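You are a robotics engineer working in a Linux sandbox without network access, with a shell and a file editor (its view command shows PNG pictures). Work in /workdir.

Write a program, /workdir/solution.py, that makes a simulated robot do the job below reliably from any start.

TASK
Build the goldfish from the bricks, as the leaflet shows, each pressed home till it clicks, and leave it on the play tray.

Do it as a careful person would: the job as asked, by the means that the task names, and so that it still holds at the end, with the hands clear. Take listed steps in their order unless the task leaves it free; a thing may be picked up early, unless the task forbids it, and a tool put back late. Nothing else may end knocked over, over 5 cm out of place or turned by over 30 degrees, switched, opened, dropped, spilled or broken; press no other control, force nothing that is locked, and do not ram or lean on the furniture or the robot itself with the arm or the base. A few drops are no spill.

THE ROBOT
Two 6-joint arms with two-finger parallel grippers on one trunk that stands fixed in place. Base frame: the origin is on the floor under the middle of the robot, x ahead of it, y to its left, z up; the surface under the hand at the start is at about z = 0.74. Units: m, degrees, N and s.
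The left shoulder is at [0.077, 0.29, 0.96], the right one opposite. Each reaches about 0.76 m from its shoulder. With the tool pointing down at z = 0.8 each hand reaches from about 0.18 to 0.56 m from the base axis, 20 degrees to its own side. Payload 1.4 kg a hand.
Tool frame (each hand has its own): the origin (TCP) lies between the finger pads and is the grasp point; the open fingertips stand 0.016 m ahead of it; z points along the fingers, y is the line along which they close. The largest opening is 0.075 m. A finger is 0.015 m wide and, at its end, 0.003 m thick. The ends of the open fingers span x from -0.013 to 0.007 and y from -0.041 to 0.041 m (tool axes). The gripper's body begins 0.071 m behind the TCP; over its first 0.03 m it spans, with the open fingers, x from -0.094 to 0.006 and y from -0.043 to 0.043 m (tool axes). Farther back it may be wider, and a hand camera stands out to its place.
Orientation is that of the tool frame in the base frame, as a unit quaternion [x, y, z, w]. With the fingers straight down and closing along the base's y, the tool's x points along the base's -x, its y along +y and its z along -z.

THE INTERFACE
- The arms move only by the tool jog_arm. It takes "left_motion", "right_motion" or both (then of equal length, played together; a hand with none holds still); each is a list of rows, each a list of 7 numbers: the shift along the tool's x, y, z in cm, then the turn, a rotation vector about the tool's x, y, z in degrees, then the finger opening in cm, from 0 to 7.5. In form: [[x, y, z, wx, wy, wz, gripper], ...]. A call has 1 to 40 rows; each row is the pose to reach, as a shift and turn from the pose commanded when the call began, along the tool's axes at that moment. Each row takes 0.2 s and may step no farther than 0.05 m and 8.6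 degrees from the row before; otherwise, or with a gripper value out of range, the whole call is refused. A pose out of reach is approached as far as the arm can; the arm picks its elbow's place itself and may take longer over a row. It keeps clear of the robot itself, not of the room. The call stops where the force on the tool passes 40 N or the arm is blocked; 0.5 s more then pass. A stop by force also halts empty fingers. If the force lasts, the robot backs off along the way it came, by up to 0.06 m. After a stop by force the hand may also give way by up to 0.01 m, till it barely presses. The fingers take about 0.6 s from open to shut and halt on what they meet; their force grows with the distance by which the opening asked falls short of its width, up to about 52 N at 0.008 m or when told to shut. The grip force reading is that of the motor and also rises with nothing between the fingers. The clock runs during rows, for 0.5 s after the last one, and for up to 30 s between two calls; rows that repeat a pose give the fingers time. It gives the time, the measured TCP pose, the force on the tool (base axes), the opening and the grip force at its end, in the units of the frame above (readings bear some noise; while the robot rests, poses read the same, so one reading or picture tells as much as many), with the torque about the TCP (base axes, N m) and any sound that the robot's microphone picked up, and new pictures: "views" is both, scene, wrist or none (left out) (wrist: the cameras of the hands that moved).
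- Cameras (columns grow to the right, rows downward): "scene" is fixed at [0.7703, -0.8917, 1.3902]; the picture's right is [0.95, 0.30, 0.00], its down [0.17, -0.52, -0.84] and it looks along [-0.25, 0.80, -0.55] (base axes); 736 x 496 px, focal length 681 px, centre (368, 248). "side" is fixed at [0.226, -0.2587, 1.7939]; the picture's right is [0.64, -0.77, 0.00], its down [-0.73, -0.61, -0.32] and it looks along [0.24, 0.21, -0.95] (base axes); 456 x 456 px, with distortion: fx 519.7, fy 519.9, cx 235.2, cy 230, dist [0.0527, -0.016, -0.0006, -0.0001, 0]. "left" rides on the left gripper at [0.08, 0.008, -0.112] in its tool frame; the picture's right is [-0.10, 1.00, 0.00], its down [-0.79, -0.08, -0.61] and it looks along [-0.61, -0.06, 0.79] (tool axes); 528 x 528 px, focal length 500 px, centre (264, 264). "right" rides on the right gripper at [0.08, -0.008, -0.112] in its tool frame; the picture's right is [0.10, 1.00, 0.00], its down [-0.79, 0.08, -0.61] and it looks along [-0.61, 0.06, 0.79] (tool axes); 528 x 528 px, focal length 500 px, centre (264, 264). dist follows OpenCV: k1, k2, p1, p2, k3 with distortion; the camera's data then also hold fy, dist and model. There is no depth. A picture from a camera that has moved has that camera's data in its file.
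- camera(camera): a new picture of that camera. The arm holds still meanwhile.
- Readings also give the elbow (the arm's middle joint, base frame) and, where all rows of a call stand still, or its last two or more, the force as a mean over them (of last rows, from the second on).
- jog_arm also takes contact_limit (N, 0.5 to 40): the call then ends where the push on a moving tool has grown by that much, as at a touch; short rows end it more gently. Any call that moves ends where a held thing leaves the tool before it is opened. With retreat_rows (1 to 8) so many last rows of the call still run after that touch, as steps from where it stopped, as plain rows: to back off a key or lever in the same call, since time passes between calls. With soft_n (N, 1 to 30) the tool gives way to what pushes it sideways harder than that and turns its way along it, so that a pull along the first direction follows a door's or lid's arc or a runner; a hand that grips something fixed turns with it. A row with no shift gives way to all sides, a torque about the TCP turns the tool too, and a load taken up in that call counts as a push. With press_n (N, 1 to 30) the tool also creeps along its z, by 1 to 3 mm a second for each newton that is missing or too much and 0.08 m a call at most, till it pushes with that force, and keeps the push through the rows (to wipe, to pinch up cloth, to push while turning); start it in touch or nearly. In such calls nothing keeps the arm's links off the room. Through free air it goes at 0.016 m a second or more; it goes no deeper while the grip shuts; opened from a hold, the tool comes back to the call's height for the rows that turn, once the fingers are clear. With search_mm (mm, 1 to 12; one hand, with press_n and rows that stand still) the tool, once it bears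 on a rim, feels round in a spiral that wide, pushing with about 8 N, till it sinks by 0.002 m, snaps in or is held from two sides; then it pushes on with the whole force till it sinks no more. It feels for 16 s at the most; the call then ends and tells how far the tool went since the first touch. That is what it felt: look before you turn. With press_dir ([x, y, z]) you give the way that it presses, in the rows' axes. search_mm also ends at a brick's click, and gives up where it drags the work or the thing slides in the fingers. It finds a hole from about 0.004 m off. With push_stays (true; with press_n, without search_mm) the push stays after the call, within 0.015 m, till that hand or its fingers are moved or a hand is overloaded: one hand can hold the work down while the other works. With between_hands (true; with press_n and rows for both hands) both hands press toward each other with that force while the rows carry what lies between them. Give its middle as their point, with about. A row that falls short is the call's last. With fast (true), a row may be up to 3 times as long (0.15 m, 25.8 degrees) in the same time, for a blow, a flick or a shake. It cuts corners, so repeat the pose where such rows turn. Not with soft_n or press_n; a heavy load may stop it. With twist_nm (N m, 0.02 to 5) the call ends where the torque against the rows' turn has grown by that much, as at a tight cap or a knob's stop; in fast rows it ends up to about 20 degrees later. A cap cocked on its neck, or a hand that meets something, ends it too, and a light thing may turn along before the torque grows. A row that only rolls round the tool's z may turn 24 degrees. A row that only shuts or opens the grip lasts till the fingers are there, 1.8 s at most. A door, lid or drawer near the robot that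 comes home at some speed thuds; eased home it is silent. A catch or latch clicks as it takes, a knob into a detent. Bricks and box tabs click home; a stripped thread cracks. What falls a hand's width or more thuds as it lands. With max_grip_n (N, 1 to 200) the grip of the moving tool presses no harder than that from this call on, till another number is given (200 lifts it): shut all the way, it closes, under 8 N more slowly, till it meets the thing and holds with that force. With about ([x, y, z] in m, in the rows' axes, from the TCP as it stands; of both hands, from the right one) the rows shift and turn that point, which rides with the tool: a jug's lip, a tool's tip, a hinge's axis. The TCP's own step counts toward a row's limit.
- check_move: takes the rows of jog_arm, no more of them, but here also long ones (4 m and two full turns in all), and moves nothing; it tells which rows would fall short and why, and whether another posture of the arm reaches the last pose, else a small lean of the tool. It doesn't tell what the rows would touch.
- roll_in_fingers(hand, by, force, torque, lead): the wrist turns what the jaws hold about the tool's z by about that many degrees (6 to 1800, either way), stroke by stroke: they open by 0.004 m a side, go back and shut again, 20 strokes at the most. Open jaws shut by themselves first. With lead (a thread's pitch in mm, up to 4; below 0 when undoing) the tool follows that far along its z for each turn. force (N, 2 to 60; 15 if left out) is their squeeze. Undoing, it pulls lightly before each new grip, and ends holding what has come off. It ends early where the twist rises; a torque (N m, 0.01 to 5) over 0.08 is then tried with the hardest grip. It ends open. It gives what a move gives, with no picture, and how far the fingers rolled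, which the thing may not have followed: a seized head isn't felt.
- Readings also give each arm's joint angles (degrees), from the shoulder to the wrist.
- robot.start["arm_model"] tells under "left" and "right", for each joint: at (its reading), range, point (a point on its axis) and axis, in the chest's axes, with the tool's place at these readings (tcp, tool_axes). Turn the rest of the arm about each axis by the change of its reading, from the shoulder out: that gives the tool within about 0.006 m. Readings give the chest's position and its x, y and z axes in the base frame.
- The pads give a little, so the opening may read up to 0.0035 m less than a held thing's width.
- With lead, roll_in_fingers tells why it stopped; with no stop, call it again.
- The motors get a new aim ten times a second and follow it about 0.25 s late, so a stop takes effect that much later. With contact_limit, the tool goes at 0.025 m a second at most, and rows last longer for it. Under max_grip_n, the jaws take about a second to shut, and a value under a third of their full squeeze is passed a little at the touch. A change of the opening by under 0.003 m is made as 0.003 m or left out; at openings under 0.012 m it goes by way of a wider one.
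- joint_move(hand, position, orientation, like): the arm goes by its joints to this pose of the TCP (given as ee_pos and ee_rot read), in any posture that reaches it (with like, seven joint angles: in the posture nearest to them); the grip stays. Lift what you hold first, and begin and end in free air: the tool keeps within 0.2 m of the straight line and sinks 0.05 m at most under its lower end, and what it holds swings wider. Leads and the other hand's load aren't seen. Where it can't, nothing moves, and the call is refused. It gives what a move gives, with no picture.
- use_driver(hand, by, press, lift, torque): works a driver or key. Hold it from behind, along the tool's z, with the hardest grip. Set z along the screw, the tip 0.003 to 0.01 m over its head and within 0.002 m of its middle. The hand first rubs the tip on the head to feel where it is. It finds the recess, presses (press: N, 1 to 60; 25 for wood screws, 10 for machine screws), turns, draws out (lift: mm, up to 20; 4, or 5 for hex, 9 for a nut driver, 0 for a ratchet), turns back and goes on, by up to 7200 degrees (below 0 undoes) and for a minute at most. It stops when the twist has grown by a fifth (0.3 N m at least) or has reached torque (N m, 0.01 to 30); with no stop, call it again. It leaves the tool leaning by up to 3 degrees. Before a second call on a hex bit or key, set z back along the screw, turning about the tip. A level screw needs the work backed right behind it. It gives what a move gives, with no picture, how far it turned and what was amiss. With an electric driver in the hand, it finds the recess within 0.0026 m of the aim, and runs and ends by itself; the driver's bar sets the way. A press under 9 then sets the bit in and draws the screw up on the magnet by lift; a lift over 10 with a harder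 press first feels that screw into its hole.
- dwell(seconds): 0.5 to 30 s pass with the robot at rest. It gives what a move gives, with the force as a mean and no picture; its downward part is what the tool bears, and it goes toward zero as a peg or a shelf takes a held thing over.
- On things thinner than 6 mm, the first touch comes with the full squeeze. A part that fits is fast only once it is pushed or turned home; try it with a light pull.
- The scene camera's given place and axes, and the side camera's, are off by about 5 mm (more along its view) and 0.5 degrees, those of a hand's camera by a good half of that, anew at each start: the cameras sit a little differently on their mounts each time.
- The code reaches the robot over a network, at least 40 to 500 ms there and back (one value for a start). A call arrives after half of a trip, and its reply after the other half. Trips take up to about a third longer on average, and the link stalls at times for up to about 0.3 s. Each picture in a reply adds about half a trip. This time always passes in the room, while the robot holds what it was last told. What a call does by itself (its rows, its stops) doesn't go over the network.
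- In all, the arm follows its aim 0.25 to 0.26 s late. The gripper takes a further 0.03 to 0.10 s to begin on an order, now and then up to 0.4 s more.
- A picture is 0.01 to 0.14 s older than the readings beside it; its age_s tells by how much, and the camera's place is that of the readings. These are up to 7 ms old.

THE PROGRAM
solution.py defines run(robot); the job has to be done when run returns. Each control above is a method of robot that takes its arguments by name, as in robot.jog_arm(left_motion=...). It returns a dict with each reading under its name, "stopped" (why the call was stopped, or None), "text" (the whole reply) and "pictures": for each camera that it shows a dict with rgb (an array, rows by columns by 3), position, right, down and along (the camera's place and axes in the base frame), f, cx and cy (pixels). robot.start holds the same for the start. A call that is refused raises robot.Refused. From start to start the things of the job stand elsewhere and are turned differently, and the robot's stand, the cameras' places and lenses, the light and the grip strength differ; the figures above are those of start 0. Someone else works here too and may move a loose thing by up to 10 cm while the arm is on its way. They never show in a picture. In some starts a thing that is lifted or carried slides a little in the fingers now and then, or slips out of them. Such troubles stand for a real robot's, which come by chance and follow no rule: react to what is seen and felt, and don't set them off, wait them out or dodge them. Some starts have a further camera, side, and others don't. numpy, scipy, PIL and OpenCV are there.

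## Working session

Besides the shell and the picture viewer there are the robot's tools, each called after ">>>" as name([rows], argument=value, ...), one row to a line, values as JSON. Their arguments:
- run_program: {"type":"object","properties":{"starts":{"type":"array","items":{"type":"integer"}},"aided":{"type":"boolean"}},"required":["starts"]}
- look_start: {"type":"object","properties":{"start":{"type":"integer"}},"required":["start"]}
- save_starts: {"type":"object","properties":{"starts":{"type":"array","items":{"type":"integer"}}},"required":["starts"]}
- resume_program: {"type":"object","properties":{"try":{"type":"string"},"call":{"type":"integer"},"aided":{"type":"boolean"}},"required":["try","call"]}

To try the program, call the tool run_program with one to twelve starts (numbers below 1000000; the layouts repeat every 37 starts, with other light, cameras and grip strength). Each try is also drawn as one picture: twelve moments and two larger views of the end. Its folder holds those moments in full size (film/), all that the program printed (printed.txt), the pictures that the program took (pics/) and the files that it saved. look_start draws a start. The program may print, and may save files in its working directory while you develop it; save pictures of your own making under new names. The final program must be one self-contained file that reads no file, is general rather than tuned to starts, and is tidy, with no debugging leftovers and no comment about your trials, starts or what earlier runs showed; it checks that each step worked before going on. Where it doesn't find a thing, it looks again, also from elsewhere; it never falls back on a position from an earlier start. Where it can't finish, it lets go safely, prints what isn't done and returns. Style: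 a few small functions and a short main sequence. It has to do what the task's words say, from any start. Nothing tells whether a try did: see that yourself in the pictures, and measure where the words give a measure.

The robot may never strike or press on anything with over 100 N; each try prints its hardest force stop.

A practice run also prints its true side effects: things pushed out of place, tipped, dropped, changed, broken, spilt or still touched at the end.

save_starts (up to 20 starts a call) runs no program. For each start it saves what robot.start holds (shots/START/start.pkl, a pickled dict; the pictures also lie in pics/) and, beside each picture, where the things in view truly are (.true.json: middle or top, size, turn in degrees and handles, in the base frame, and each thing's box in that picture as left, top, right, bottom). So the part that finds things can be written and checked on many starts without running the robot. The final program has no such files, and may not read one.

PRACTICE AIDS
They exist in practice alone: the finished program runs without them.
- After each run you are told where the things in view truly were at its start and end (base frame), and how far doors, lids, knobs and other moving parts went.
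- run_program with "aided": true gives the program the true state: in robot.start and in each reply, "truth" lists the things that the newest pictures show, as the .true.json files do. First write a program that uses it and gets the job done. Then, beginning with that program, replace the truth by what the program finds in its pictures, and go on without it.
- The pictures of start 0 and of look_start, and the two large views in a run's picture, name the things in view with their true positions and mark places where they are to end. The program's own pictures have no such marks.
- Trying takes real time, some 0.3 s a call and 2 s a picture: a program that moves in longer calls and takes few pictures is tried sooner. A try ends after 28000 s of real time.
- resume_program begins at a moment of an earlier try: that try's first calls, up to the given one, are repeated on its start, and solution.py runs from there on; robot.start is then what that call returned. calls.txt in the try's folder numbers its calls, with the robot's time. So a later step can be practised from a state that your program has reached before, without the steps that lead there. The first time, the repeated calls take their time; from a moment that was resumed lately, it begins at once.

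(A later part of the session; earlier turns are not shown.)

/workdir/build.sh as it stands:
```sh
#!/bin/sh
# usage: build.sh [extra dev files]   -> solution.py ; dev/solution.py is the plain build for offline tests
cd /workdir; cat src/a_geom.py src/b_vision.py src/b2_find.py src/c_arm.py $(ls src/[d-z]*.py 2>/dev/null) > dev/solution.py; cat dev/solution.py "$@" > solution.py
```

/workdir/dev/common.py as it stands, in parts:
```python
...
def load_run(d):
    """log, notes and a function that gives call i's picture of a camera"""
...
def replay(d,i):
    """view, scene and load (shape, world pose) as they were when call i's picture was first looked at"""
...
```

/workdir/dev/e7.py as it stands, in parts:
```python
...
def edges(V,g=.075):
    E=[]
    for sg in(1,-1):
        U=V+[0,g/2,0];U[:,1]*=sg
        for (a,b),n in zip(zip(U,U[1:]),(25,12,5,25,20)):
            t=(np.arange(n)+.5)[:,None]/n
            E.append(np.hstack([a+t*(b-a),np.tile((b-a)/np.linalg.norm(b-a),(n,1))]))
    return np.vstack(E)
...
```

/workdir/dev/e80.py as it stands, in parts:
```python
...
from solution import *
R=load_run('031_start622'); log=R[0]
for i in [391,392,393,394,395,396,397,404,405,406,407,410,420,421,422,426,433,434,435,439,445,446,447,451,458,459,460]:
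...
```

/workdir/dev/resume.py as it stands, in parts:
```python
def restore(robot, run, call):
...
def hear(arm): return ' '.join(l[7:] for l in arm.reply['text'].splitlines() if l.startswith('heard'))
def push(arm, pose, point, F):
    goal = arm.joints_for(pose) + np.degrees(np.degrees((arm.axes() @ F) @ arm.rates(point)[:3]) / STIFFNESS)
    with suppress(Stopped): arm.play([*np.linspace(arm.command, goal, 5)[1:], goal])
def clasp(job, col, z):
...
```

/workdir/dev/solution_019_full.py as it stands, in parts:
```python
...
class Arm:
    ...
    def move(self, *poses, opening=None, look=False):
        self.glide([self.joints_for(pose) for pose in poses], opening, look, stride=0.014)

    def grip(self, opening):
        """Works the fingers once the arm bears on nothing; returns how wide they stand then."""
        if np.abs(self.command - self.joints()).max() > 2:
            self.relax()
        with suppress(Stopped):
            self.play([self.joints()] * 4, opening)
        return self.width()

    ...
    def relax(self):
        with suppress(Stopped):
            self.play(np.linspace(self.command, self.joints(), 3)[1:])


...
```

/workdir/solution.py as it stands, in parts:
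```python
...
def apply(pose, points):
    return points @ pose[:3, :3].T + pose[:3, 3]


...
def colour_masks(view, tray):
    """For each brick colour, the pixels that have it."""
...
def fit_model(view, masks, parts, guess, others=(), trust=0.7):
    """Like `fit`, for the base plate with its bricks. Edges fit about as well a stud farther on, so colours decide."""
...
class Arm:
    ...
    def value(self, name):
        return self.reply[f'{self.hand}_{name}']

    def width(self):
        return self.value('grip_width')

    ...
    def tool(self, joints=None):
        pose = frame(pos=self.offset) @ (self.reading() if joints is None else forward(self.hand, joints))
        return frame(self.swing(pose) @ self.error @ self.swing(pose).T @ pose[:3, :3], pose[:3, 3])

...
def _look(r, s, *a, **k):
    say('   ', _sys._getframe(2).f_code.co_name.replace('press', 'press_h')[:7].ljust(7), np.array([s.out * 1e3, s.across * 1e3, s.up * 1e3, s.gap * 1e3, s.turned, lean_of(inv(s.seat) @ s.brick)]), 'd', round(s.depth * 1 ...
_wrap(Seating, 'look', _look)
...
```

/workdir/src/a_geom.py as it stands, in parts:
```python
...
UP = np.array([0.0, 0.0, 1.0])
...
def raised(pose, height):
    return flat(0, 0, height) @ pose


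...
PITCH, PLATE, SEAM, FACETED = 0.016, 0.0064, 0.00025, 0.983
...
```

```bash
cd /workdir && sed -n 62,300p src/d_plan.py
```

```text
    found = []
    for yaw in range(0, 360, 30 if shape.form == 'round' else 90):
        length, width = 2 * shape.extent[:2][::-1 if yaw % 180 else 1]
        by_lip = shape.form == 'slope' and yaw % 180
        heights = [0.0012] if shape.height == PLATE or by_lip else [0.007] if shape is EYE else [0.007, 0.011]
        shifts = (0, -0.008, 0.008) if length > 0.04 else (0, -0.002, 0.002) if length < 0.02 else (0,)
        for tilt, height, shift in product(TILTS, heights, shifts):
            tip = turn('z', yaw) @ (shift, 0, height)
            found.append(Grip(yaw, tilt, tip, width, 0.3 * (height > 0.01) + 0.4 * (width > 0.04) + 2 * bool(by_lip)))
        if shape is EYE:
            tip = (shape.height + 0.0002) * UP
            found += [Grip(yaw, tilt, tip, 2 * STUD_RADIUS, 1.5 + abs(tilt) / 10, 0.009, -0.0035)
                      for tilt in TILTS if abs(tilt) < 20]
    return found


@cache
def odd_grips(shape):
    """The ways to take a brick by its sides from any direction, at need only by one end."""
    found = []
    for yaw, tilt in product(range(0, 360, 15 if shape.form == 'round' else 90), range(-176, 180, 8)):
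        length, width = 2 * shape.extent[:2][::-1 if yaw % 180 else 1]
        height = PLATE if shape.form == 'slope' and yaw % 180 else shape.height
        way = pointing(yaw, tilt)[:, 2]
        inside = min(length / norm(way[:2]), height / abs(way[2])) / 2
        tips = [((0.012 - inside) * way, 0), ((0.006 - inside) * way, 1.5)] \
            + [((0.005 - length / 2) * unit(way * (1, 1, 0)), 3)] * (shape.form != 'round')
        futile = 5 * (shape.height == PLATE and tilt < -110)  # Such a grip can't turn a plate over far enough.
        found += [Grip(yaw, tilt, tip + (height / 2 - 0.006 * norm(way[:2])) * UP, width, cost + futile, 0.005)
                  for tip, cost in tips]
    return found


def bears_hard_push(spot):
    return TAIL_ROOT - 0.001 < spot[0] < HEAD_ROOT


class Step:
    """One brick of the leaflet: the studs that take it, the ways off its neighbours and the grips that fit there."""

    def __init__(self, shape, place, earlier):
        self.shape, self.place, self.balks = shape, place, 0
        self.near = [(other, inv(place) @ pose) for other, pose in alone(BASE) + earlier]
        studs = np.vstack([apply(pose, np.insert(other.studs, 2, other.height, 1)) for other, pose in self.near])
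        self.studs = studs[(np.abs(studs) < (*shape.extent[:2], 0.001)).all(1)]
        overhang = max(TAIL_ROOT - apply(place, self.studs.mean(0))[0], 0)
        self.centre = self.studs.mean(0) + overhang * place[0, :3]
        top = (*self.centre[:2].clip(shape.studs.min(0), shape.studs.max(0)), shape.height + STUD_HEIGHT + 0.001)
        presses = [(top, 0.0)] + [((shape.extent[0], 0, PLATE + 0.009), 0.0)] * bool(overhang) \
            + [((-PITCH / 4, 0, PLATE), 0.035)] * (shape.form == 'slope' and not overhang)
        self.presses = [(apply(place, np.array(spot)), width) for spot, width in presses]
        flanks = shape.edges[:, :3] * (1, 1, 0) + PLATE / 2 * UP
        ways = np.array([(1, 0, 0), (-1, 0, 0), (0, 1, 0), (0, -1, 0)])
        self.leans = [lean for lean in 0.3 * np.ptp(self.studs, axis=0) * ways
                      if norm(lean) > 0.001 and bears_hard_push(apply(place, self.centre + lean))]
        level = [(other, pose) for other, pose in self.near if abs(pose[2, 3]) < 0.001]
        self.ways = ways[[not clear_of(level, flanks - 0.002 * way) for way in ways]]
        self.grips = [grip for grip in grips(shape) if grip.tilt < STEEPEST_FIT
                      and self.lever(grip) < LONGEST_LEVER and self.allows(grip, 0.001)]
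        self.tools = np.array([grip.pose for grip in self.grips])
        self.drawbacks = np.array([60 * self.lever(grip) + self.tightness(grip) for grip in self.grips])

    def costs(self):
        return self.drawbacks + [grip.cost for grip in self.grips]

    def lever(self, grip):
        return norm((grip.tip - self.centre)[:2])

    def tightness(self, grip):
        return sum(cost for margin, cost in ((0.002, 2), (0.003, 0.7)) if grip.midway and not self.allows(grip, margin))

    def allows(self, grip, margin):
        """A grip midway up a brick needs its margin downward as well."""
        return self.suits(raised(grip.pose, -margin * grip.midway), grip.width, margin)

    def suits(self, tool, width, margin=0.0):
        """Whether the hand, at this pose in the brick's axes, keeps off what is built already."""
        return clear_of(self.near, apply(tool, hand_points(width, width + 0.004, margin)))


def strain(arm, tools):
    """How awkward it is for an arm to work at each tool pose and a little above it; infinite if it can't."""
    tools = arm.as_read(tools)
    spare = np.minimum(leeway(arm.hand, tools), leeway(arm.hand, raised(tools, 0.025)) + 0.3)
    spare *= (np.abs(tools @ CAMERA)[..., :2] > TRUNK).any(-1)
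    return np.interp(spare, [0.45, 1, 1.6], [7, 1, 0], left=np.inf)


def cheapest(costs):
    """The indices of the finite costs, the lowest first."""
    order = np.argsort(costs, axis=None)[:np.isfinite(costs).sum()]
    return zip(*np.unravel_index(order, np.shape(costs)))


def seat_costs(arm, step, base):
    """By grip, the cost of fitting a brick. Into a corner it has to be drawn along the plane of the arm."""
    seat = base @ step.place
    slants = step.ways @ seat[:3, :3].T @ arm.swing(seat)[:, 0]
    crosswise = min(slants.max(initial=0), -slants.min(initial=0))
    askew = inverse(arm.hand, seat @ step.tools)[:, 4]
    return strain(arm, seat @ step.tools) + step.costs() + 15 * crosswise + (askew / 20) ** 2


def direct_costs(scene, step, pose):
    """By arm, spin and grip: the cost of taking a brick from `pose` to its seat without changing the grip."""
    sources = spins(step.shape, pose)[:, None] @ step.tools
    seats = np.array([seat_costs(arm, step, scene.base) for arm in scene.arms])
    seats[seats > seats.min() + max(3.5, 2.5 * step.balks)] = np.inf
    fussy = 6 * np.array([grip.by_stud for grip in step.grips])  # These close best across the plane of the arm.
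    return np.array([strain(arm, sources) + seat + fussy * np.abs(sources[..., :3, 1] @ arm.swing(pose)[:, 0])
                     for arm, seat in zip(scene.arms, seats)])


def direct_route(scene, step, brick, pose):
    """Arm, grip and source pose for fitting the brick in one go if it lay at `pose`, or None."""
    blind = blindness(scene, brick, pose, spins(step.shape, pose)[:, None] @ step.tools)
    for hand, spin, number in cheapest(direct_costs(scene, step, pose) + np.where(blind < 5, blind, np.inf)):
        grip, source = step.grips[number], spins(step.shape, pose)[spin]
        if scene.room_for(grip, source, brick) and scene.room_for(grip, scene.base @ step.place, brick, model=False):
            return scene.arms[hand], grip, source
    return None


def ferry_route(scene, brick, options, target):
    """Arm, grip and source pose for moving a loose brick to the target, or None."""
    tools, costs = np.array([grip.pose for grip in options]), np.array([grip.cost for grip in options])
    sources = spins(brick.shape, brick.pose)
    costs = costs + blindness(scene, brick, brick.pose, sources[:, None] @ tools)
    costs = [strain(arm, sources[:, None] @ tools) + strain(arm, target @ tools) + costs for arm in scene.arms]
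    for hand, spin, number in cheapest(np.array(costs)):
        if scene.room_for(options[number], sources[spin], brick) and scene.room_for(options[number], target, brick):
            return scene.arms[hand], options[number], sources[spin]
    return None


def detour(scene, step, brick):
    """A route to a free spot from which the brick can be fitted in one go, and the pose for it there, if any."""
    stops, cramped = scene.free_places(brick, yaw_of(scene.base) + np.arange(0, brick.shape.period, 30))
    options = [grip for grip in grips(brick.shape) if norm(grip.tip[:2]) < 0.001 and not grip.by_stud]
    tools, costs = np.array([grip.pose for grip in options]), np.array([grip.cost for grip in options])
    sources = spins(brick.shape, brick.pose)[:, None] @ tools
    blind = blindness(scene, brick, brick.pose, sources)
    fetch = [(strain(arm, sources) + blind).min(0) + costs for arm in scene.arms]
    totals = [min((cost + strain(arm, stop @ tools)).min() for arm, cost in zip(scene.arms, fetch))
              + direct_costs(scene, step, stop).min() + norm((stop - brick.pose)[:2, 3]) for stop in stops]
    for number, in cheapest(totals + cramped):
        route = ferry_route(scene, brick, options, stops[number])
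        if route and direct_route(scene, step, brick, stops[number]):
            return route, stops[number]
    return None, None


def rescue_route(scene, brick):
    """Arm, grip and source pose for picking up a brick that lies awkwardly, from near its top if possible, or None."""
    options = odd_grips(brick.shape)
    tools, costs = brick.pose @ np.array([grip.pose for grip in options]), np.array([grip.cost for grip in options])
    steep = tools[:, 2, 2] < -np.cos(np.radians(max(TILTS) + 3))
    costs += np.where(steep, blindness(scene, brick, brick.pose, tools), np.inf)
    for hand, number in cheapest(np.array([strain(arm, tools) + costs for arm in scene.arms])):
        if scene.room_for(options[number], brick.pose, brick):
            return scene.arms[hand], options[number], brick.pose
    return None


def righted(load, steepest):
    """A held brick's pose over the table, as upright as this tilt of the hand allows, with the camera off the table."""
    tool = inv(load.pose)
    tilt = np.degrees(np.arctan2(-tool[2, 0], -tool[2, 2]))
    lean = frame(tool[:3, :3] @ turn('y', tilt - np.clip(tilt, -36, steepest)) @ tool[:3, :3].T)
    points = np.vstack([load.shape.edges[:, :3], apply(tool, CAMERA[:3] + (0.032, 0, 0.012))])
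    return flat(*-apply(lean, load.shape.middle)[:2], -apply(lean, points)[:, 2].min()) @ lean


def parking_place(scene, arm):
    """A free pose on the tray at which the arm can set its brick down. A plate has to be tipped beyond its edge."""
    load, tool, here = arm.load, inv(arm.load.pose), arm.tool()[:3, 3]
    places, cramped = scene.free_places(load, range(0, 360, 15))
    far = 4 * norm(places[:, :3, 3] - here, axis=1) + 12 * norm(places[:, :3, 3] - ROOT[arm.hand], axis=1)
    for steepest in [60] * (load.shape.height == PLATE) + [max(TILTS)]:
        stops = places @ righted(load, steepest)
        for number, in cheapest(strain(arm, stops @ tool) + far + cramped):
            points = apply(stops[number] @ tool, hand_points(arm.width(), arm.width() + 0.014, 0.002))
            if scene.clear(points + 0.004 * UP):
                return stops[number]
    raise Trouble(f"there is no room to set the {load.shape.name} down")


def tamping_route(scene, spot, width):
    """Arm and grip for pressing the model down at a spot, by fingertips or by its sides; None if it is covered."""
    options = [Grip(yaw, tilt, spot, width, 0, *((0.007, 0.0) if width else (0.0023, 0.005)))
               for yaw in range(0, 360, 180 if width else 30) for tilt in TILTS[1:6]]
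    tools, costs = np.array([grip.pose for grip in options]), np.array([grip.cost for grip in options])
    for hand, number in cheapest(np.array([strain(arm, scene.base @ tools) + costs
                                           + 3 * norm((arm.tool() - scene.base)[:3, 3]) for arm in scene.arms])):
        if scene.room_for(options[number], scene.base):
            return scene.arms[hand], options[number]
    return None


@cache
def plate_grips():
    """The ways to take the base plate by a short run of its studs."""
    found = []
    for yaw, tilt, (x, y) in product(range(0, 360, 90), TILTS[1:7], BASE.studs):
        if (np.abs((x, y)) + np.abs(turn('z', yaw)[:2, 1]) * PITCH < BASE.extent[:2]).all():
            tip = np.array([x, y, PLATE + 0.0004]) + turn('z', yaw) @ (0.004 * np.clip(tilt / 20, -1, 1), 0, 0)
            found.append(Grip(yaw, tilt, tip, 2 * (PITCH + STUD_RADIUS), 15 * np.hypot(x, y) + abs(tilt) / 15, 0.002))
    return found


def plate_route(scene, target):
    """Arm and grip for sliding the base plate to the target, or None."""
    tools, costs = np.array([grip.pose for grip in plate_grips()]), np.array([grip.cost for grip in plate_grips()])
    bricks = [(shape, pose) for shape, pose in scene.things() if shape is not BASE]
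    for hand, number in cheapest(np.array([strain(arm, scene.base @ tools) + strain(arm, target @ tools) + costs
                                           for arm in scene.arms])):
        grip = plate_grips()[number]
        if clear_of(bricks, apply(scene.base @ grip.pose, hand_points(grip.width, grip.wide, 0.004))) \
                and scene.room_for(grip, target, model=False):
            return scene.arms[hand], grip
    return None


def workload(scene, steps):
    """A function that tells how much work the steps would be with the base plate at a given pose."""
    lying = [[brick.pose for brick in scene.loose if brick.shape is step.shape] for step in steps]
    fetch = [[np.min([strain(arm, spins(step.shape, pose)[:, None] @ step.tools).min(0) for pose in poses]
                     + [np.full(len(step.grips), 2.5)], axis=0) + step.costs() for step, poses in zip(steps, lying)]
             for arm in scene.arms]
    tools = np.vstack([step.place @ step.tools for step in steps])
    firsts = np.cumsum([0] + [len(step.grips) for step in steps[:-1]])

    def work(base):
        costs = np.minimum(*(np.hstack(cost) + strain(arm, base @ tools) for arm, cost in zip(scene.arms, fetch)))
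        return np.minimum.reduceat(costs, firsts).clip(None, 40).sum()
    return work
```

```bash
cd /workdir/dev && cat > e81.py <<'EOF'
from common import *
import solution as S
from solution import *
R=load_run('031_start622'); log=R[0]
for i in [392,393,395,397,405,410,421,422,426,434,435,439,446,451,459,460]:
    v,sc,a=replay(R,i)
    base,m=fit_model(v,colour_masks(v,sc.tray),sc.built,sc.base)
    T=inv(a.tool())@base
    best=[]
    for sh,pl in sc.built[1:]:
        P=apply(T@pl,sh.edges[:,:3])
        # depth into the finger's flare (side view)
        z=P[:,2]; flare=np.interp(-z,[-0.016,0.056,0.071,0.0711,0.1],[-0.0066,-0.067,-0.08,-0.094,-0.094])
        d=(P[:,0]-flare)
        k=np.argmax(d); best.append((round(d[k]*1e3,1),sh.name,(P[k]*1e3).round(1)))
    best.sort(key=lambda b:-b[0])
    print(i,round(m,2),'F',a.value('ft_force')[2],'w',a.width(),best[:2])
EOF
python e81.py; grep -n "def cover_hand" -A22 ../src/b_vision.py
```

```text
392 0.56 F 3.9 w 0.0454 [(np.float64(-7.3), 'red 2x2 sloped brick', array([-57.4, -30.7, -35.9])), (np.float64(-20.4), 'orange 2x4 plate', array([-54.6, -30.7, -16.9]))]
393 0.57 F 6.5 w 0.0454 [(np.float64(-7.9), 'red 2x2 sloped brick', array([-57.9, -32.4, -35.8])), (np.float64(-20.9), 'orange 2x4 plate', array([-55. , -32.5, -16.8]))]
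395 0.57 F 8.2 w 0.0454 [(np.float64(-7.5), 'red 2x2 sloped brick', array([-56.9,  -3.3, -35.1])), (np.float64(-20.5), 'orange 2x4 plate', array([-54.1,  -3.3, -16.1]))]
397 0.55 F 5.5 w 0.0454 [(np.float64(-8.0), 'red 2x2 sloped brick', array([-58. , -33.1, -35.7])), (np.float64(-21.1), 'orange 2x4 plate', array([-55.2, -33.1, -16.8]))]
405 0.57 F 3.4 w 0.0454 [(np.float64(-8.3), 'red 2x2 sloped brick', array([-58.5,  -1.9, -35.9])), (np.float64(-21.5), 'orange 2x4 plate', array([-55.7,  -1.9, -16.9]))]
410 0.57 F 6.6 w 0.0454 [(np.float64(-7.7), 'red 2x2 sloped brick', array([-57.8, -32. , -35.9])), (np.float64(-20.8), 'orange 2x4 plate', array([-55. , -32.1, -16.9]))]
421 0.54 F 1.7 w 0.0461 [(np.float64(-9.0), 'red 2x2 sloped brick', array([-61.4,   0.3, -38.6])), (np.float64(-22.2), 'orange 2x4 plate', array([-58.7,   0.3, -19.6]))]
422 0.56 F 6.3 w 0.0458 [(np.float64(-6.9), 'red 2x2 sloped brick', array([-55.6, -33.2, -34.2])), (np.float64(-19.9), 'orange 2x4 plate', array([-52.7, -33.3, -15.2]))]
426 0.56 F 8.5 w 0.0458 [(np.float64(-7.8), 'red 2x2 sloped brick', array([-57.8, -32. , -35.8])), (np.float64(-20.9), 'orange 2x4 plate', array([-55. , -32.1, -16.8]))]
434 0.55 F 2.5 w 0.0459 [(np.float64(-13.5), 'red 2x2 sloped brick', array([-65.8, -33.3, -38.4])), (np.float64(-26.7), 'orange 2x4 plate', array([-63. , -33.5, -19.4]))]
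435 0.55 F 2.4 w 0.0461 [(np.float64(-10.4), 'red 2x2 sloped brick', array([-64.4, -29. , -40.5])), (np.float64(-23.5), 'orange 2x4 plate', array([-61.6, -28.8, -21.5]))]
439 0.55 F 5.0 w 0.0459 [(np.float64(-14.5), 'red 2x2 sloped brick', array([-66.6, -32.7, -38.3])), (np.float64(-27.6), 'orange 2x4 plate', array([-63.8, -32.8, -19.3]))]
446 0.58 F 6.3 w 0.0458 [(np.float64(-4.2), 'red 2x2 sloped brick', array([-50.4,  -0.5, -31.2])), (np.float64(-17.4), 'orange 2x4 plate', array([-47.7,  -0.5, -12.2]))]
451 0.57 F 9.5 w 0.0458 [(np.float64(-4.1), 'red 2x2 sloped brick', array([-49. ,  -2.6, -29.7])), (np.float64(-17.1), 'orange 2x4 plate', array([-46.1,  -2.5, -10.7]))]
459 0.54 F 1.0 w 0.0459 [(np.float64(-16.8), 'red 2x2 sloped brick', array([-65.9, -32.1, -34.6])), (np.float64(-27.2), 'orange 2x4 plate', array([-60.7, -32.3, -16.1]))]
460 0.51 F 1.0 w 0.0459 [(np.float64(-16.1), 'red 2x2 sloped brick', array([-66.2, -32.3, -35.7])), (np.float64(-26.5), 'orange 2x4 plate', array([-61. , -32.6, -17.2]))]
59:    def cover_hand(self, mount, opening):
60-        self.free[GRIPPER_ROW:] = 0
61-        for side in (1, -1):
62-            for piece in (FINGER[:5], np.r_[FINGER[[0, 4, 5]], FINGER_ROOT]):
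63-                corners = self.pixels(apply(inv(mount), finger(piece, opening, side)))
64-                hull = cv2.convexHull(np.round(corners).astype(np.int32))
65-                cv2.fillConvexPoly(self.free, hull, 0)
66-                cv2.polylines(self.free, [hull], True, 0, 7)
67-
68-    def edge_maps(self):
69-        """For eight directions, how clearly an edge facing that way runs through each pixel."""
70-        if self.slants is None:
71-            maps = []
72-            for angle in np.arange(8, dtype=np.float32) * np.float32(np.pi / 8):
73-                c, s = np.cos(angle), np.sin(angle)
74-                clear = (norm(self.gx * c + self.gy * s, axis=2) - norm(self.gx * s - self.gy * c, axis=2)).clip(0)
75-                maps.append(np.where(self.free, cv2.GaussianBlur(clear / (clear + 0.03), (0, 0), 1.2), 0.1))
76-            self.slants = np.array(maps, np.float32)
77-        return self.slants
78-
79-
80-def visible_edges(view, parts, pose, others=()):
81-    """Edge points of the parts, in the axes of `pose`, that neither they nor the others hide."""
```

```bash
cd /workdir && cat runs/0{2,3}*/trace.txt | grep heard | awk '{$1=""; print}' | sort | uniq -c
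```

```text
    465  heard: click
      2  heard: click, click
      1  heard: click, click, pop
     11  heard: click, pop
     27  heard: pop
      4  heard: pop, click
      1  heard: pop, click, click
      1  heard: pop, pop
      1  heard: thud
```

View /workdir/runs/031_start615/film.png

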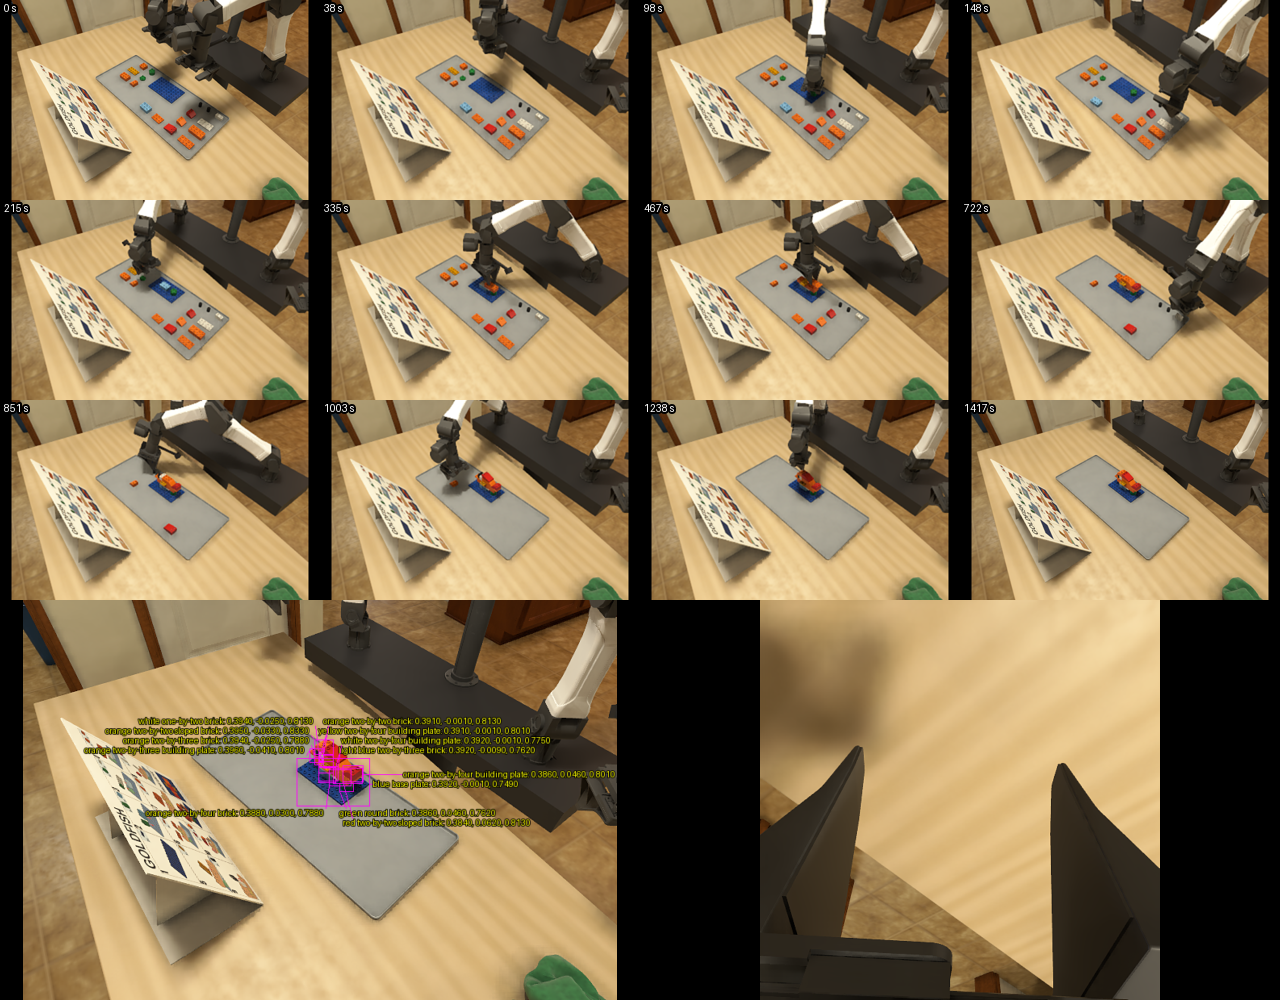

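```bash
cd /workdir/dev && cat e46.py; timeout 300 python e46.py 2>&1 | cut -c1-200 | tail -70
```

```text
from common import *
from solution import *
for d in sorted(glob.glob('/workdir/runs/'+sys.argv[1]+'*')):
    log,notes=pickle.load(open(d+'/log.pkl','rb')); L=[l.split() for l in open(d+'/trace.txt') if len(l.split())>1]
    steps=[(int(w[0]),w[2]) for w in L if w[1]=='STEP']; tag={}
    for w in L:
        if w[0].isdigit() and w[1] not in('heard:','load'): tag.setdefault(int(w[0]),w[1])
    for i,(name,kw,r,*_) in enumerate(log):
        h=[l for l in r.get('text','').split('\n') if l.startswith('heard')]
        if h and 'pop' in h[0]:
            hand='left' if 'left_motion' in kw else 'right'; st=[s for c,s in steps if c<i][-1]
            nxt=[(j-i,[l[7:] for l in log[j][2]['text'].split('\n') if l.startswith('heard')][0],tag.get(j,'')) for j in range(max(i-6,1),min(i+40,len(log))) if j!=i and 'heard' in log[j][2]['text']][:3]
            print(d[-12:],i,'step',st,tag.get(i,'?'),h[0][7:],'open',round(kw[hand+'_motion'][-1][-1],1),np.array(r[hand+'_ft_force']),nxt)
Traceback (most recent call last):
  File "/workdir/dev/e46.py", line 3, in <module>
    for d in sorted(glob.glob('/workdir/runs/'+sys.argv[1]+'*')):
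                                               ~~~~~~~~^^^
IndexError: list index out of range
```

```bash
cd /workdir/dev && for r in 02 03; do timeout 300 python e46.py $r 2>&1 | cut -c1-200 | sed 's/_start/:/' ; done | tail -60
```

```text
Traceback (most recent call last):
  File "/workdir/dev/e46.py", line 11, in <module>
    hand='left' if 'left_motion' in kw else 'right'; st=[s for c,s in steps if c<i][-1]
                                                        ~~~~~~~~~~~~~~~~~~~~~~~~~~~^^^^
IndexError: list index out of range
031:587 297 step 15 draw_in pop open 0.0 [-1.  -0.9  2.9] [(1, 'click, click, pop', 'press_h'), (29, 'click', '')]
031:587 298 step 15 press_h click, click, pop open 0.0 [-0.7 -0.5  8.9] [(-1, 'pop', 'draw_in'), (28, 'click', '')]
031:589 35 step 1 press_h click, pop open 0.0 [ 2.9 -1.6 17.4] [(1, 'click, pop', 'press_h'), (3, 'click', 'press_h'), (24, 'click', 'press_h')]
031:589 36 step 1 press_h click, pop open 0.0 [ 0.4 -0.6 20.1] [(-1, 'click, pop', 'press_h'), (2, 'click', 'press_h'), (23, 'click', 'press_h')]
031:589 75 step 3 press_h pop, click, click open 0.0 [ 0.7  0.4 17.1] [(17, 'click', 'press_h'), (35, 'click', 'press_h')]
031:614 330 step 14 ? pop open 2.0 [ 1.6 -0.8 -0.4] [(-2, 'click', 'press_h'), (7, 'click', '')]
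031:615 247 step 12 ? click, pop open 0.0 [-1.1  0.3  6.5] [(1, 'click', ''), (22, 'click', 'press_h'), (35, 'click', 'press_h')]
031:615 319 step 15 ? pop open 1.7 [ 1.1 -0.2  0.1] [(-2, 'click', 'press_h'), (8, 'click', ''), (25, 'click', 'press_h')]
031:615 363 step 17 press_h pop open 0.0 [ 1.3  1.6 26.8] [(2, 'pop', 'press_h'), (4, 'click', 'press_h'), (16, 'click', '')]
031:615 365 step 17 press_h pop open 0.0 [ 0.2  1.  28.3] [(-2, 'pop', 'press_h'), (2, 'click', 'press_h'), (14, 'click', '')]
031:616 346 step 15 ? pop, pop open 1.3 [-0.7 -0.2  0.1] [(-2, 'click', 'press_h'), (5, 'click', ''), (16, 'click', '')]
031:617 138 step 6 ? pop, click open 0.0 [4.8 5.9 3.2] [(-1, 'click', 'press_h'), (20, 'click', 'press_h')]
031:618 298 step 15 press_h click, pop open 0.0 [-2.1  1.3 11.7] [(3, 'pop', ''), (8, 'click', ''), (28, 'click', '')]
031:618 301 step 15 ? pop open 1.7 [-0.9  0.6  0.1] [(-3, 'click, pop', 'press_h'), (5, 'click', ''), (25, 'click', '')]
031:619 205 step 10 ? pop open 0.0 [-0.4 -1.2  2.6] [(-1, 'click', 'press_h'), (8, 'click', ''), (29, 'click', 'press_h')]
031:619 312 step 14 press_h click, pop open 0.0 [ 2.4  1.  17.6] [(3, 'pop', ''), (7, 'click', ''), (17, 'click', '')]
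031:619 315 step 14 ? pop open 1.9 [-2.8 -1.1  0.9] [(-3, 'click, pop', 'press_h'), (4, 'click', ''), (14, 'click', '')]
031:619 357 step 15 ? pop open 1.3 [1.  0.7 1.1] [(-2, 'click', 'press_h'), (9, 'pop', ''), (25, 'click, click', '')]
031:619 366 step 15 ? pop open 0.5 [ 0.8  0.8 29.2] [(16, 'click, click', ''), (27, 'click', 'press_h')]
031:619 409 step 17 ? pop open 0.0 [-4.6 -1.3  1.5] [(-1, 'click', 'press_h'), (5, 'click', '')]
031:620 206 step 10 press_h click, pop open 0.0 [ 5.2 -5.5 18.8] [(9, 'click', 'press_h'), (22, 'click', 'press_h')]
031:620 339 step 15 draw_in pop, click open 0.0 [ 2.3 -1.6  2.5] [(1, 'click', 'press_h'), (3, 'pop, click', ''), (17, 'click', 'press_h')]
031:620 342 step 15 ? pop, click open 1.3 [-0.5  0.1 -0.2] [(-3, 'pop, click', 'draw_in'), (-2, 'click', 'press_h'), (14, 'click', 'press_h')]
031:621 455 step 17 press_h pop open 0.0 [-2.2 -0.5 28. ] [(1, 'click', 'press_h'), (24, 'click', '')]
031:622 31 step 1 press_h click, pop open 0.0 [ 3.3  3.9 19.9] [(2, 'click', 'press_h'), (33, 'click', 'press_h')]
```

```bash
cd /workdir && cat > dev/e82.py <<'EOF'
import sys,glob,re
step=sys.argv[1]
for d in sorted(sum([glob.glob(f'/workdir/runs/{r}_*') for r in sys.argv[2:]],[])):
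    try: L=open(d+'/trace.txt').read().split('\n')
    except: continue
    on=False; out=[]
    for l in L:
        w=l.replace('[',' ').replace(']',' ').split()
        if len(w)<2: continue
        if w[1]=='STEP': on=w[2]==step
        if not on: continue
        if w[1]=='attempt': out=['A']*(out.count('A')+1) if all(o=='A' for o in out) else out+['A']
        if w[1]=='press_h': out.append(f'{float(w[-1]):.0f}N(u{w[4]} l{w[7]})')
        if w[1]=='heard:': out.append('<'+''.join(w[2:])+'>')
        if w[1]=='tamped': out.append('T')
        if w[1]=='DONE': out.append('un'+w[4])
    if out: print(d[-12:].replace('_start',':'),' '.join(out)[:330])
EOF
python dev/e82.py 17 025 026 027 028 031
```

```text
028:555 A 16N(u-0.1 l0.19) 21N(u-0.15 l0.16) <click> un0
028:558 A 18N(u-0.02 l0.52) 21N(u-0.03 l0.59) <pop> <click> T T T T T T T T T T T T T T un1
028:562 A <click> 18N(u0.27 l0.4) <click> T T <click> T un0
028:563 A 20N(u-0.01 l1.35) 21N(u0.12 l1.41) <click> T un0
028:565 A <click> 18N(u-0.19 l0.41) un0
028:566 A A <click> 18N(u0.04 l0.6) T T T T T T T T T T T T T T un1
028:567 A A 17N(u3.58 l0.62) <pop,click> 19N(u-0.16 l0.47) 24N(u-0.42 l0.87) <click> T un0
028:569 A 19N(u-0.18 l0.2) <click> 22N(u-0.22 l0.13) un0
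028:570 A 16N(u0.09 l0.24) <click> 21N(u-0.02 l0.17) un0
028:572 A 18N(u0. l0.15) 22N(u-0.07 l0.19) <click> T T T T T T T T T T T T T T un1
028:574 A 19N(u0.23 l0.58) 23N(u-0.06 l0.25) <click> T un0
031:587 A 16N(u-0.15 l0.15) <click> 23N(u-0.6 l0.17) un0
031:588 A 19N(u0.39 l0.11) <click> 22N(u0.32 l0.17) un0
031:589 A <click> 20N(u-0.17 l0.19) un0
031:614 A 17N(u0.04 l0.24) 24N(u-0.09 l0.23) <click> 29N(u-0.34 l0.96) un0
031:615 A 19N(u0.25 l0.32) 21N(u0.28 l0.41) <pop> 27N(u0.4 l0.5) 28N(u0.37 l0.49) <pop> 28N(u0.32 l0.58) 32N(u0.3 l0.67) <click> 32N(u0.24 l0.73) 34N(u0.21 l0.77) <click> T T T T T T T T T T T T T T un1
031:616 A A 17N(u0.59 l0.89) 22N(u0.37 l0.39) 28N(u0.34 l0.08) 28N(u0.33 l0.08) 30N(u0.33 l0.09) 35N(u0.28 l0.12) 32N(u0.26 l0.22) 35N(u0.13 l0.07) <click> T un0
031:617 A 16N(u0.12 l0.3) 22N(u0.08 l0.27) 27N(u-0. l0.7) 29N(u-0.05 l0.67) 29N(u-0.08 l0.79) 32N(u-0.15 l0.88) 34N(u-0.2 l0.93) <click> 32N(u-0.2 l0.97) un0
031:618 A 20N(u0.35 l0.49) <click> 22N(u0.21 l0.25) un0
031:619 A 19N(u-0.13 l0.5) <click> 22N(u-0.23 l0.32) <pop> <click> T un0
031:620 A <click> 20N(u0.32 l0.69) un0
031:621 A A A 18N(u3.85 l0.74) 20N(u4.03 l0.55) A A A 22N(u3.38 l0.57) A 25N(u3.89 l0.44) 25N(u-0.03 l0.64) 28N(u-0.13 l1.01) 30N(u-0.17 l1.11) 28N(u-0.25 l1.15) <pop> 28N(u-0.22 l1.17) <click> 34N(u-0.52 l1.18) 34N(u-0.55 l1.18) 34N(u-0.51 l0.98) T <click> T un0
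031:622 A 16N(u-0.09 l0.02) <click> 24N(u-0.07 l0.13) un0
```

```bash
cd /workdir/dev && cat resume.py x0.py x8.py; tail -5 ../runs/031_start615/calls.txt | cut -c1-200; grep -n "un\|heard" ../runs/028_start566/trace.txt | grep -v "unclicked 0" | cut -c1-90 | sed -n 10,40p
```

```text
def restore(robot, run, call):
    log, notes = pickle.load(open(f'/workdir/runs/{run}/log.pkl', 'rb'))
    st = [n for n in notes if n[0] <= call and n[2]][-1][2]
    robot.start = {**robot.start, 'pictures': {c: robot.camera(camera=c)['pictures'][c] for c in ('left', 'right', 'scene')}}
    job = Job(robot)
    for a in job.arms:
        B = st['arms'][a.hand]; a.error, a.offset, a.mount, a.lags, a.clicks, a.opening, a.command = B['error'], B['offset'], B['mount'], B['lags'], B['clicks'], B['opening'], B['command']
        a.load = B['load'] and Brick(LEAFLET[B['load'][0]][0], *B['load'][1:])
    sc = job.scene = Scene(job.arms, st['tray'], st['base']); sc.merit = st['merit']
    sc.loose = [Brick(LEAFLET[k][0], p, s) for k, p, s in st['loose']]; sc.built = alone(BASE) + [(LEAFLET[k][0], p) for k, p in st['built']]
    job.arm, job.ready = job.arms[HANDS.index(st['hand'])], True
    return job
def tell(robot, ref=None):
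    T = {t['name']: t for t in robot.camera(camera='scene')['truth'] if 'tray' not in t['name']}
    if ref: print('   ', [(n, (1000 * (np.array(t['centre']) - ref[n]['centre'])).round().astype(int).tolist(), t['tilt']) for n, t in T.items() if 'centre' in t and n in ref and norm(np.array(t['centre']) - ref[n]['centre']) > .0015])
    return T
def hear(arm): return ' '.join(l[7:] for l in arm.reply['text'].splitlines() if l.startswith('heard'))
def push(arm, pose, point, F):
    goal = arm.joints_for(pose) + np.degrees(np.degrees((arm.axes() @ F) @ arm.rates(point)[:3]) / STIFFNESS)
    with suppress(Stopped): arm.play([*np.linspace(arm.command, goal, 5)[1:], goal])
def clasp(job, col, z):
    sc = job.scene; opts = []
    for yaw in (0, 180):
        for tilt in TILTS[1:6]:
            G = Grip(yaw, tilt, ((col - 5) * PITCH, 0, z), .0355, 0)
            opts += [(strain(a, sc.base @ G.pose) + G.cost + 2 * (a is not job.arm), a, G) for a in job.arms if sc.room_for(G, sc.base)]
    c, arm, G = min(opts, key=lambda o: o[0])
    reach_model(job, arm, G); arm.grip(0); return arm
RUN, CALL = '028_start572', 324
def zs(robot, names=('red two-by-two', 'two-by-four building plate', 'two-by-two sloped')):
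    T = {}
    for c in ('scene',):
        for t in robot.camera(camera=c)['truth']:
            if any(n in t['name'] for n in names) and t['centre'][2] > .78: T[(t['name'][:26], t['centre'][1])] = (t['centre'][2], t.get('foot_top_z'), t.get('tilt'))
    print([(k[0], v) for k, v in T.items()])
def _run(robot):
    job = restore(robot, RUN, CALL); sc = job.scene; arm = job.arm
    zs(robot)
    t = arm.tool(); step = job.steps[len(job.done())]; B = t @ arm.load.pose
    for f in (20, 26, 32):
        for d in ((-5, 0), (5, 0), (0, 6), (0, -6), (0, 0)):
            p = apply(B, step.centre + np.r_[d, 0] / 1000)
            push(arm, t, p, -f * UP); print(f, d, arm.value('ft_force'), hear(arm))
        zs(robot)
    arm.relax(); print(hear(arm))
518 1403.9 s jog_arm
519 1405.8 s jog_arm
520 1407.5 s jog_arm
521 1409.4 s jog_arm
522 1416.8 s jog_arm
23:25   see green 2x2 round brick [-2.87 -0.31 -0.11 -0.17  0.11  0.32] 0.61
34:33     heard: click
51:45     heard: click
55:48 STEP 3 green 2x2 round plate
56:48  take green 2x2 round plate left yaw -270 tilt 9 tip [0.   0.   2.14] at [548.3 358.
57:50   see green 2x2 round plate [-6.2  -5.37 -0.29  0.37 -0.01  0.33] 0.16
58:51   see green 2x2 round plate [ 0.31 -3.18  0.    0.06  0.4  -0.37] 0.6
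59:52   see green 2x2 round plate [-0.31  0.54 -0.29 -0.25  0.07 -0.05] 0.6
60:53   see green 2x2 round plate [-0.09  2.   -0.01 -0.01 -0.32  0.2 ] 0.57
70:60     heard: click
101:90     sound   [-4.13 -2.15  4.96  4.92  0.07  0.1 ] d -0.42 m 0.57 0.66 F 9.3
102:91     sound   [-4.02 -1.81  4.47  4.44  0.06  0.11] d 0.16 m 0.57 0.66 F 7.6
111:99     heard: click
143:125     heard: click
165:144     heard: click
183:159     heard: click
207:178     heard: click
226:192     heard: click
249:210     heard: click
280:235     heard: click
312:261     heard: click
343:290     heard: click
347:293 STEP 14 black 1x1 round brick
348:293  take black 1x1 round brick right yaw -240 tilt 42 tip [ 0.    0.   11.01] at [638
349:296   see black 1x1 round brick [ 1.9  -5.72  1.96 -0.32 -0.93 -1.28] 0.65
350:297   see black 1x1 round brick [-0.35  0.3   0.59  1.38  1.16 -0.01] 0.67
356:303   see black 1x1 round brick [-0.07  0.5   1.49 -0.51 -1.03  0.13] 0.68
357:303  take black 1x1 round brick left yaw 0 tilt 2 tip [2.   0.   7.21] at [ 498.1   92
358:306   see black 1x1 round brick [ 0.37 -0.57  0.18  0.08 -0.82 -5.47] 0.64
359:307   see black 1x1 round brick [ 0.49 -0.31 -0.49  0.38  0.57  5.44] 0.62
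360:308   see black 1x1 round brick [-0.35  0.17  0.19 -0.22 -0.18 -4.39] 0.61
```

```bash
cd /workdir && cat > dev/x9.py <<'EOF'
RUN, CALL = '031_start615', 521
def zs(robot, hand):
    T = {}
    for c in ('scene', hand):
        for t in robot.camera(camera=c)['truth']:
            if 'centre' in t and t['centre'][2] > .77: T[(t['name'][:30], t['centre'][0], t['centre'][1])] = (t['centre'][2], t.get('foot_top_z'), t.get('tilt'))
    print([(k[0], v) for k, v in T.items()])
def _run(robot):
    job = restore(robot, RUN, CALL); sc = job.scene; job.arm.adrift = True
    zs(robot, job.arm.hand)
    arm = clasp(job, 7.0, 13 * PLATE); print('clasp', hear(arm), arm.width())
    t = arm.tool()
    def at(col, row): return apply(sc.base, np.array([(col - 5) * PITCH, (row - 3) * PITCH, 12 * PLATE]))
    for f in (18, 30):
        for col, row in ((7, 3), (7.5, 3), (7.5, 2.3), (7.5, 3.7), (8, 3), (6.5, 2.3), (6.5, 3.7), (6, 3)):
            push(arm, t, at(col, row), -f * UP); print(f, col, row, arm.value('ft_force')[2], hear(arm))
    for d in ((6, 0), (-6, 0), (0, 5), (0, -5)):
        push(arm, t, at(7, 3), sc.base[:3, :3] @ (*d, -25)); print('side', d, arm.value('ft_force')[2], hear(arm))
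    arm.relax(); print('relax', hear(arm))
    arm.grip(0.045); print('open', hear(arm))
    arm.move(raised(arm.tool(), .04))
    zs(robot, arm.hand)
EOF
./build.sh dev/tap.py dev/trace.py dev/resume.py dev/x0.py dev/x9.py
```

```text
(no output)
```

>>> resume_program(try="031_start615", call=521, aided=true)

```text
start 615: the program ran to its end; ended at 1470 s after 35 calls; force stops 0; side effects: none; picture: runs/032_start615/film.png
truly, at the start (base frame, m): play tray top [0.461, 0.013, 0.744], turned -83.0 degrees; blue base plate middle [0.395, 0.004, 0.749], turned 98.0 degrees; light blue two-by-three brick middle [0.544, 0.044, 0.756], turned -84.0 degrees; green round brick middle [0.38, -0.136, 0.756], turned -82.0 degrees; white two-by-four building plate middle [0.392, 0.269, 0.749], turned -80.0 degrees; green round plate middle [0.442, -0.132, 0.749], turned 99.0 degrees; orange two-by-four brick middle [0.452, 0.278, 0.756], turned 98.0 degrees; orange two-by-three brick middle [0.511, -0.192, 0.756], turned 100.0 degrees; yellow two-by-four building plate middle [0.45, -0.211, 0.749], turned 97.0 degrees; orange two-by-three building plate middle [0.534, 0.121, 0.749], turned -84.0 degrees; orange two-by-four building plate middle [0.514, 0.282, 0.749], turned -82.0 degrees; orange two-by-two brick middle [0.389, -0.202, 0.756], turned -86.0 degrees; orange two-by-two sloped brick middle [0.5, -0.126, 0.756], turned -85.0 degrees; red two-by-two sloped brick middle [0.404, 0.193, 0.756], turned 94.0 degrees; white one-by-two brick middle [0.32, 0.28, 0.756], turned -86.0 degrees; black round brick middle [0.326, 0.223, 0.756], turned 99.0 degrees
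truly, at the end (base frame, m): play tray top [0.461, 0.013, 0.744], turned -83.0 degrees; blue base plate middle [0.392, -0.002, 0.749], turned 97.0 degrees; light blue two-by-three brick middle [0.392, -0.01, 0.762], turned -84.0 degrees; green round brick middle [0.386, 0.046, 0.762], turned -83.0 degrees; white two-by-four building plate middle [0.392, -0.002, 0.775], turned 96.0 degrees; green round plate middle [0.386, 0.046, 0.775], turned 6.0 degrees; orange two-by-four brick middle [0.388, 0.03, 0.788], turned 96.0 degrees; orange two-by-three brick middle [0.394, -0.026, 0.788], turned -83.0 degrees; yellow two-by-four building plate middle [0.391, -0.002, 0.801], turned -174.0 degrees; orange two-by-three building plate middle [0.396, -0.042, 0.8], turned -84.0 degrees; orange two-by-four building plate middle [0.386, 0.046, 0.801], turned 96.0 degrees; orange two-by-two brick middle [0.391, -0.002, 0.813], turned -84.0 degrees; orange two-by-two sloped brick middle [0.395, -0.034, 0.832], turned -83.0 degrees; red two-by-two sloped brick middle [0.384, 0.062, 0.813], turned -84.0 degrees; white one-by-two brick middle [0.394, -0.026, 0.813], turned -173.0 degrees; black round brick middle [0.388, -0.042, 0.813], turned 12.0 degrees
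[('white two-by-four building pla', (0.775, [0.77, 0.78], 0)), ('green round plate', (0.775, [0.77, 0.78], 0)), ('orange two-by-four brick', (0.788, [0.776, 0.8], 0)), ('orange two-by-three brick', (0.788, [0.776, 0.8], 0)), ('yellow two-by-four building pl', (0.801, [0.795, 0.806], 0)), ('orange two-by-three building p', (0.801, [0.795, 0.806], 0)), ('orange two-by-four building pl', (0.801, [0.795, 0.806], 0)), ('orange two-by-two brick', (0.813, [0.801, 0.825], 0)), ('orange two-by-two sloped brick', (0.833, [0.821, 0.845], 1)), ('red two-by-two sloped brick', (0.813, [0.802, 0.825], 0)), ('white one-by-two brick', (0.813, [0.801, 0.825], 1)), ('black round brick', (0.813, [0.801, 0.825], 1))]
clasp  0.0307
18 7 3 17.0 
18 7.5 3 17.8 
18 7.5 2.3 16.3 
18 7.5 3.7 18.8 
18 8 3 19.2 
18 6.5 2.3 17.6 
18 6.5 3.7 18.4 
18 6 3 19.3 
30 7 3 27.8 
30 7.5 3 27.3 
30 7.5 2.3 27.8 
30 7.5 3.7 28.3 
30 8 3 27.8 
30 6.5 2.3 26.9 
30 6.5 3.7 28.1 
30 6 3 27.5 
side (6, 0) 24.9 
side (-6, 0) 25.0 
side (0, 5) 24.0 
side (0, -5) 22.0 
relax 
open 
[('white two-by-four building pla', (0.775, [0.77, 0.78], 0)), ('green round plate', (0.775, [0.77, 0.78], 0)), ('orange two-by-four brick', (0.788, [0.776, 0.8], 0)), ('orange two-by-three brick', (0.788, [0.776, 0.799], 0)), ('yellow two-by-four building pl', (0.801, [0.795, 0.806], 0)), ('orange two-by-three building p', (0.8, [0.795, 0.806], 0)), ('orange two-by-four building pl', (0.801, [0.795, 0.806], 0)), ('orange two-by-two brick', (0.813, [0.802, 0.825], 0)), ('orange two-by-two sloped brick', (0.832, [0.821, 0.844], 0)), ('red two-by-two sloped brick', (0.813, [0.802, 0.825], 0)), ('white one-by-two brick', (0.813, [0.801, 0.825], 0)), ('black round brick', (0.813, [0.801, 0.825], 0))]
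real time 139 in calls 137 calls 36 pictures 11 clock None
BUILT 17
```

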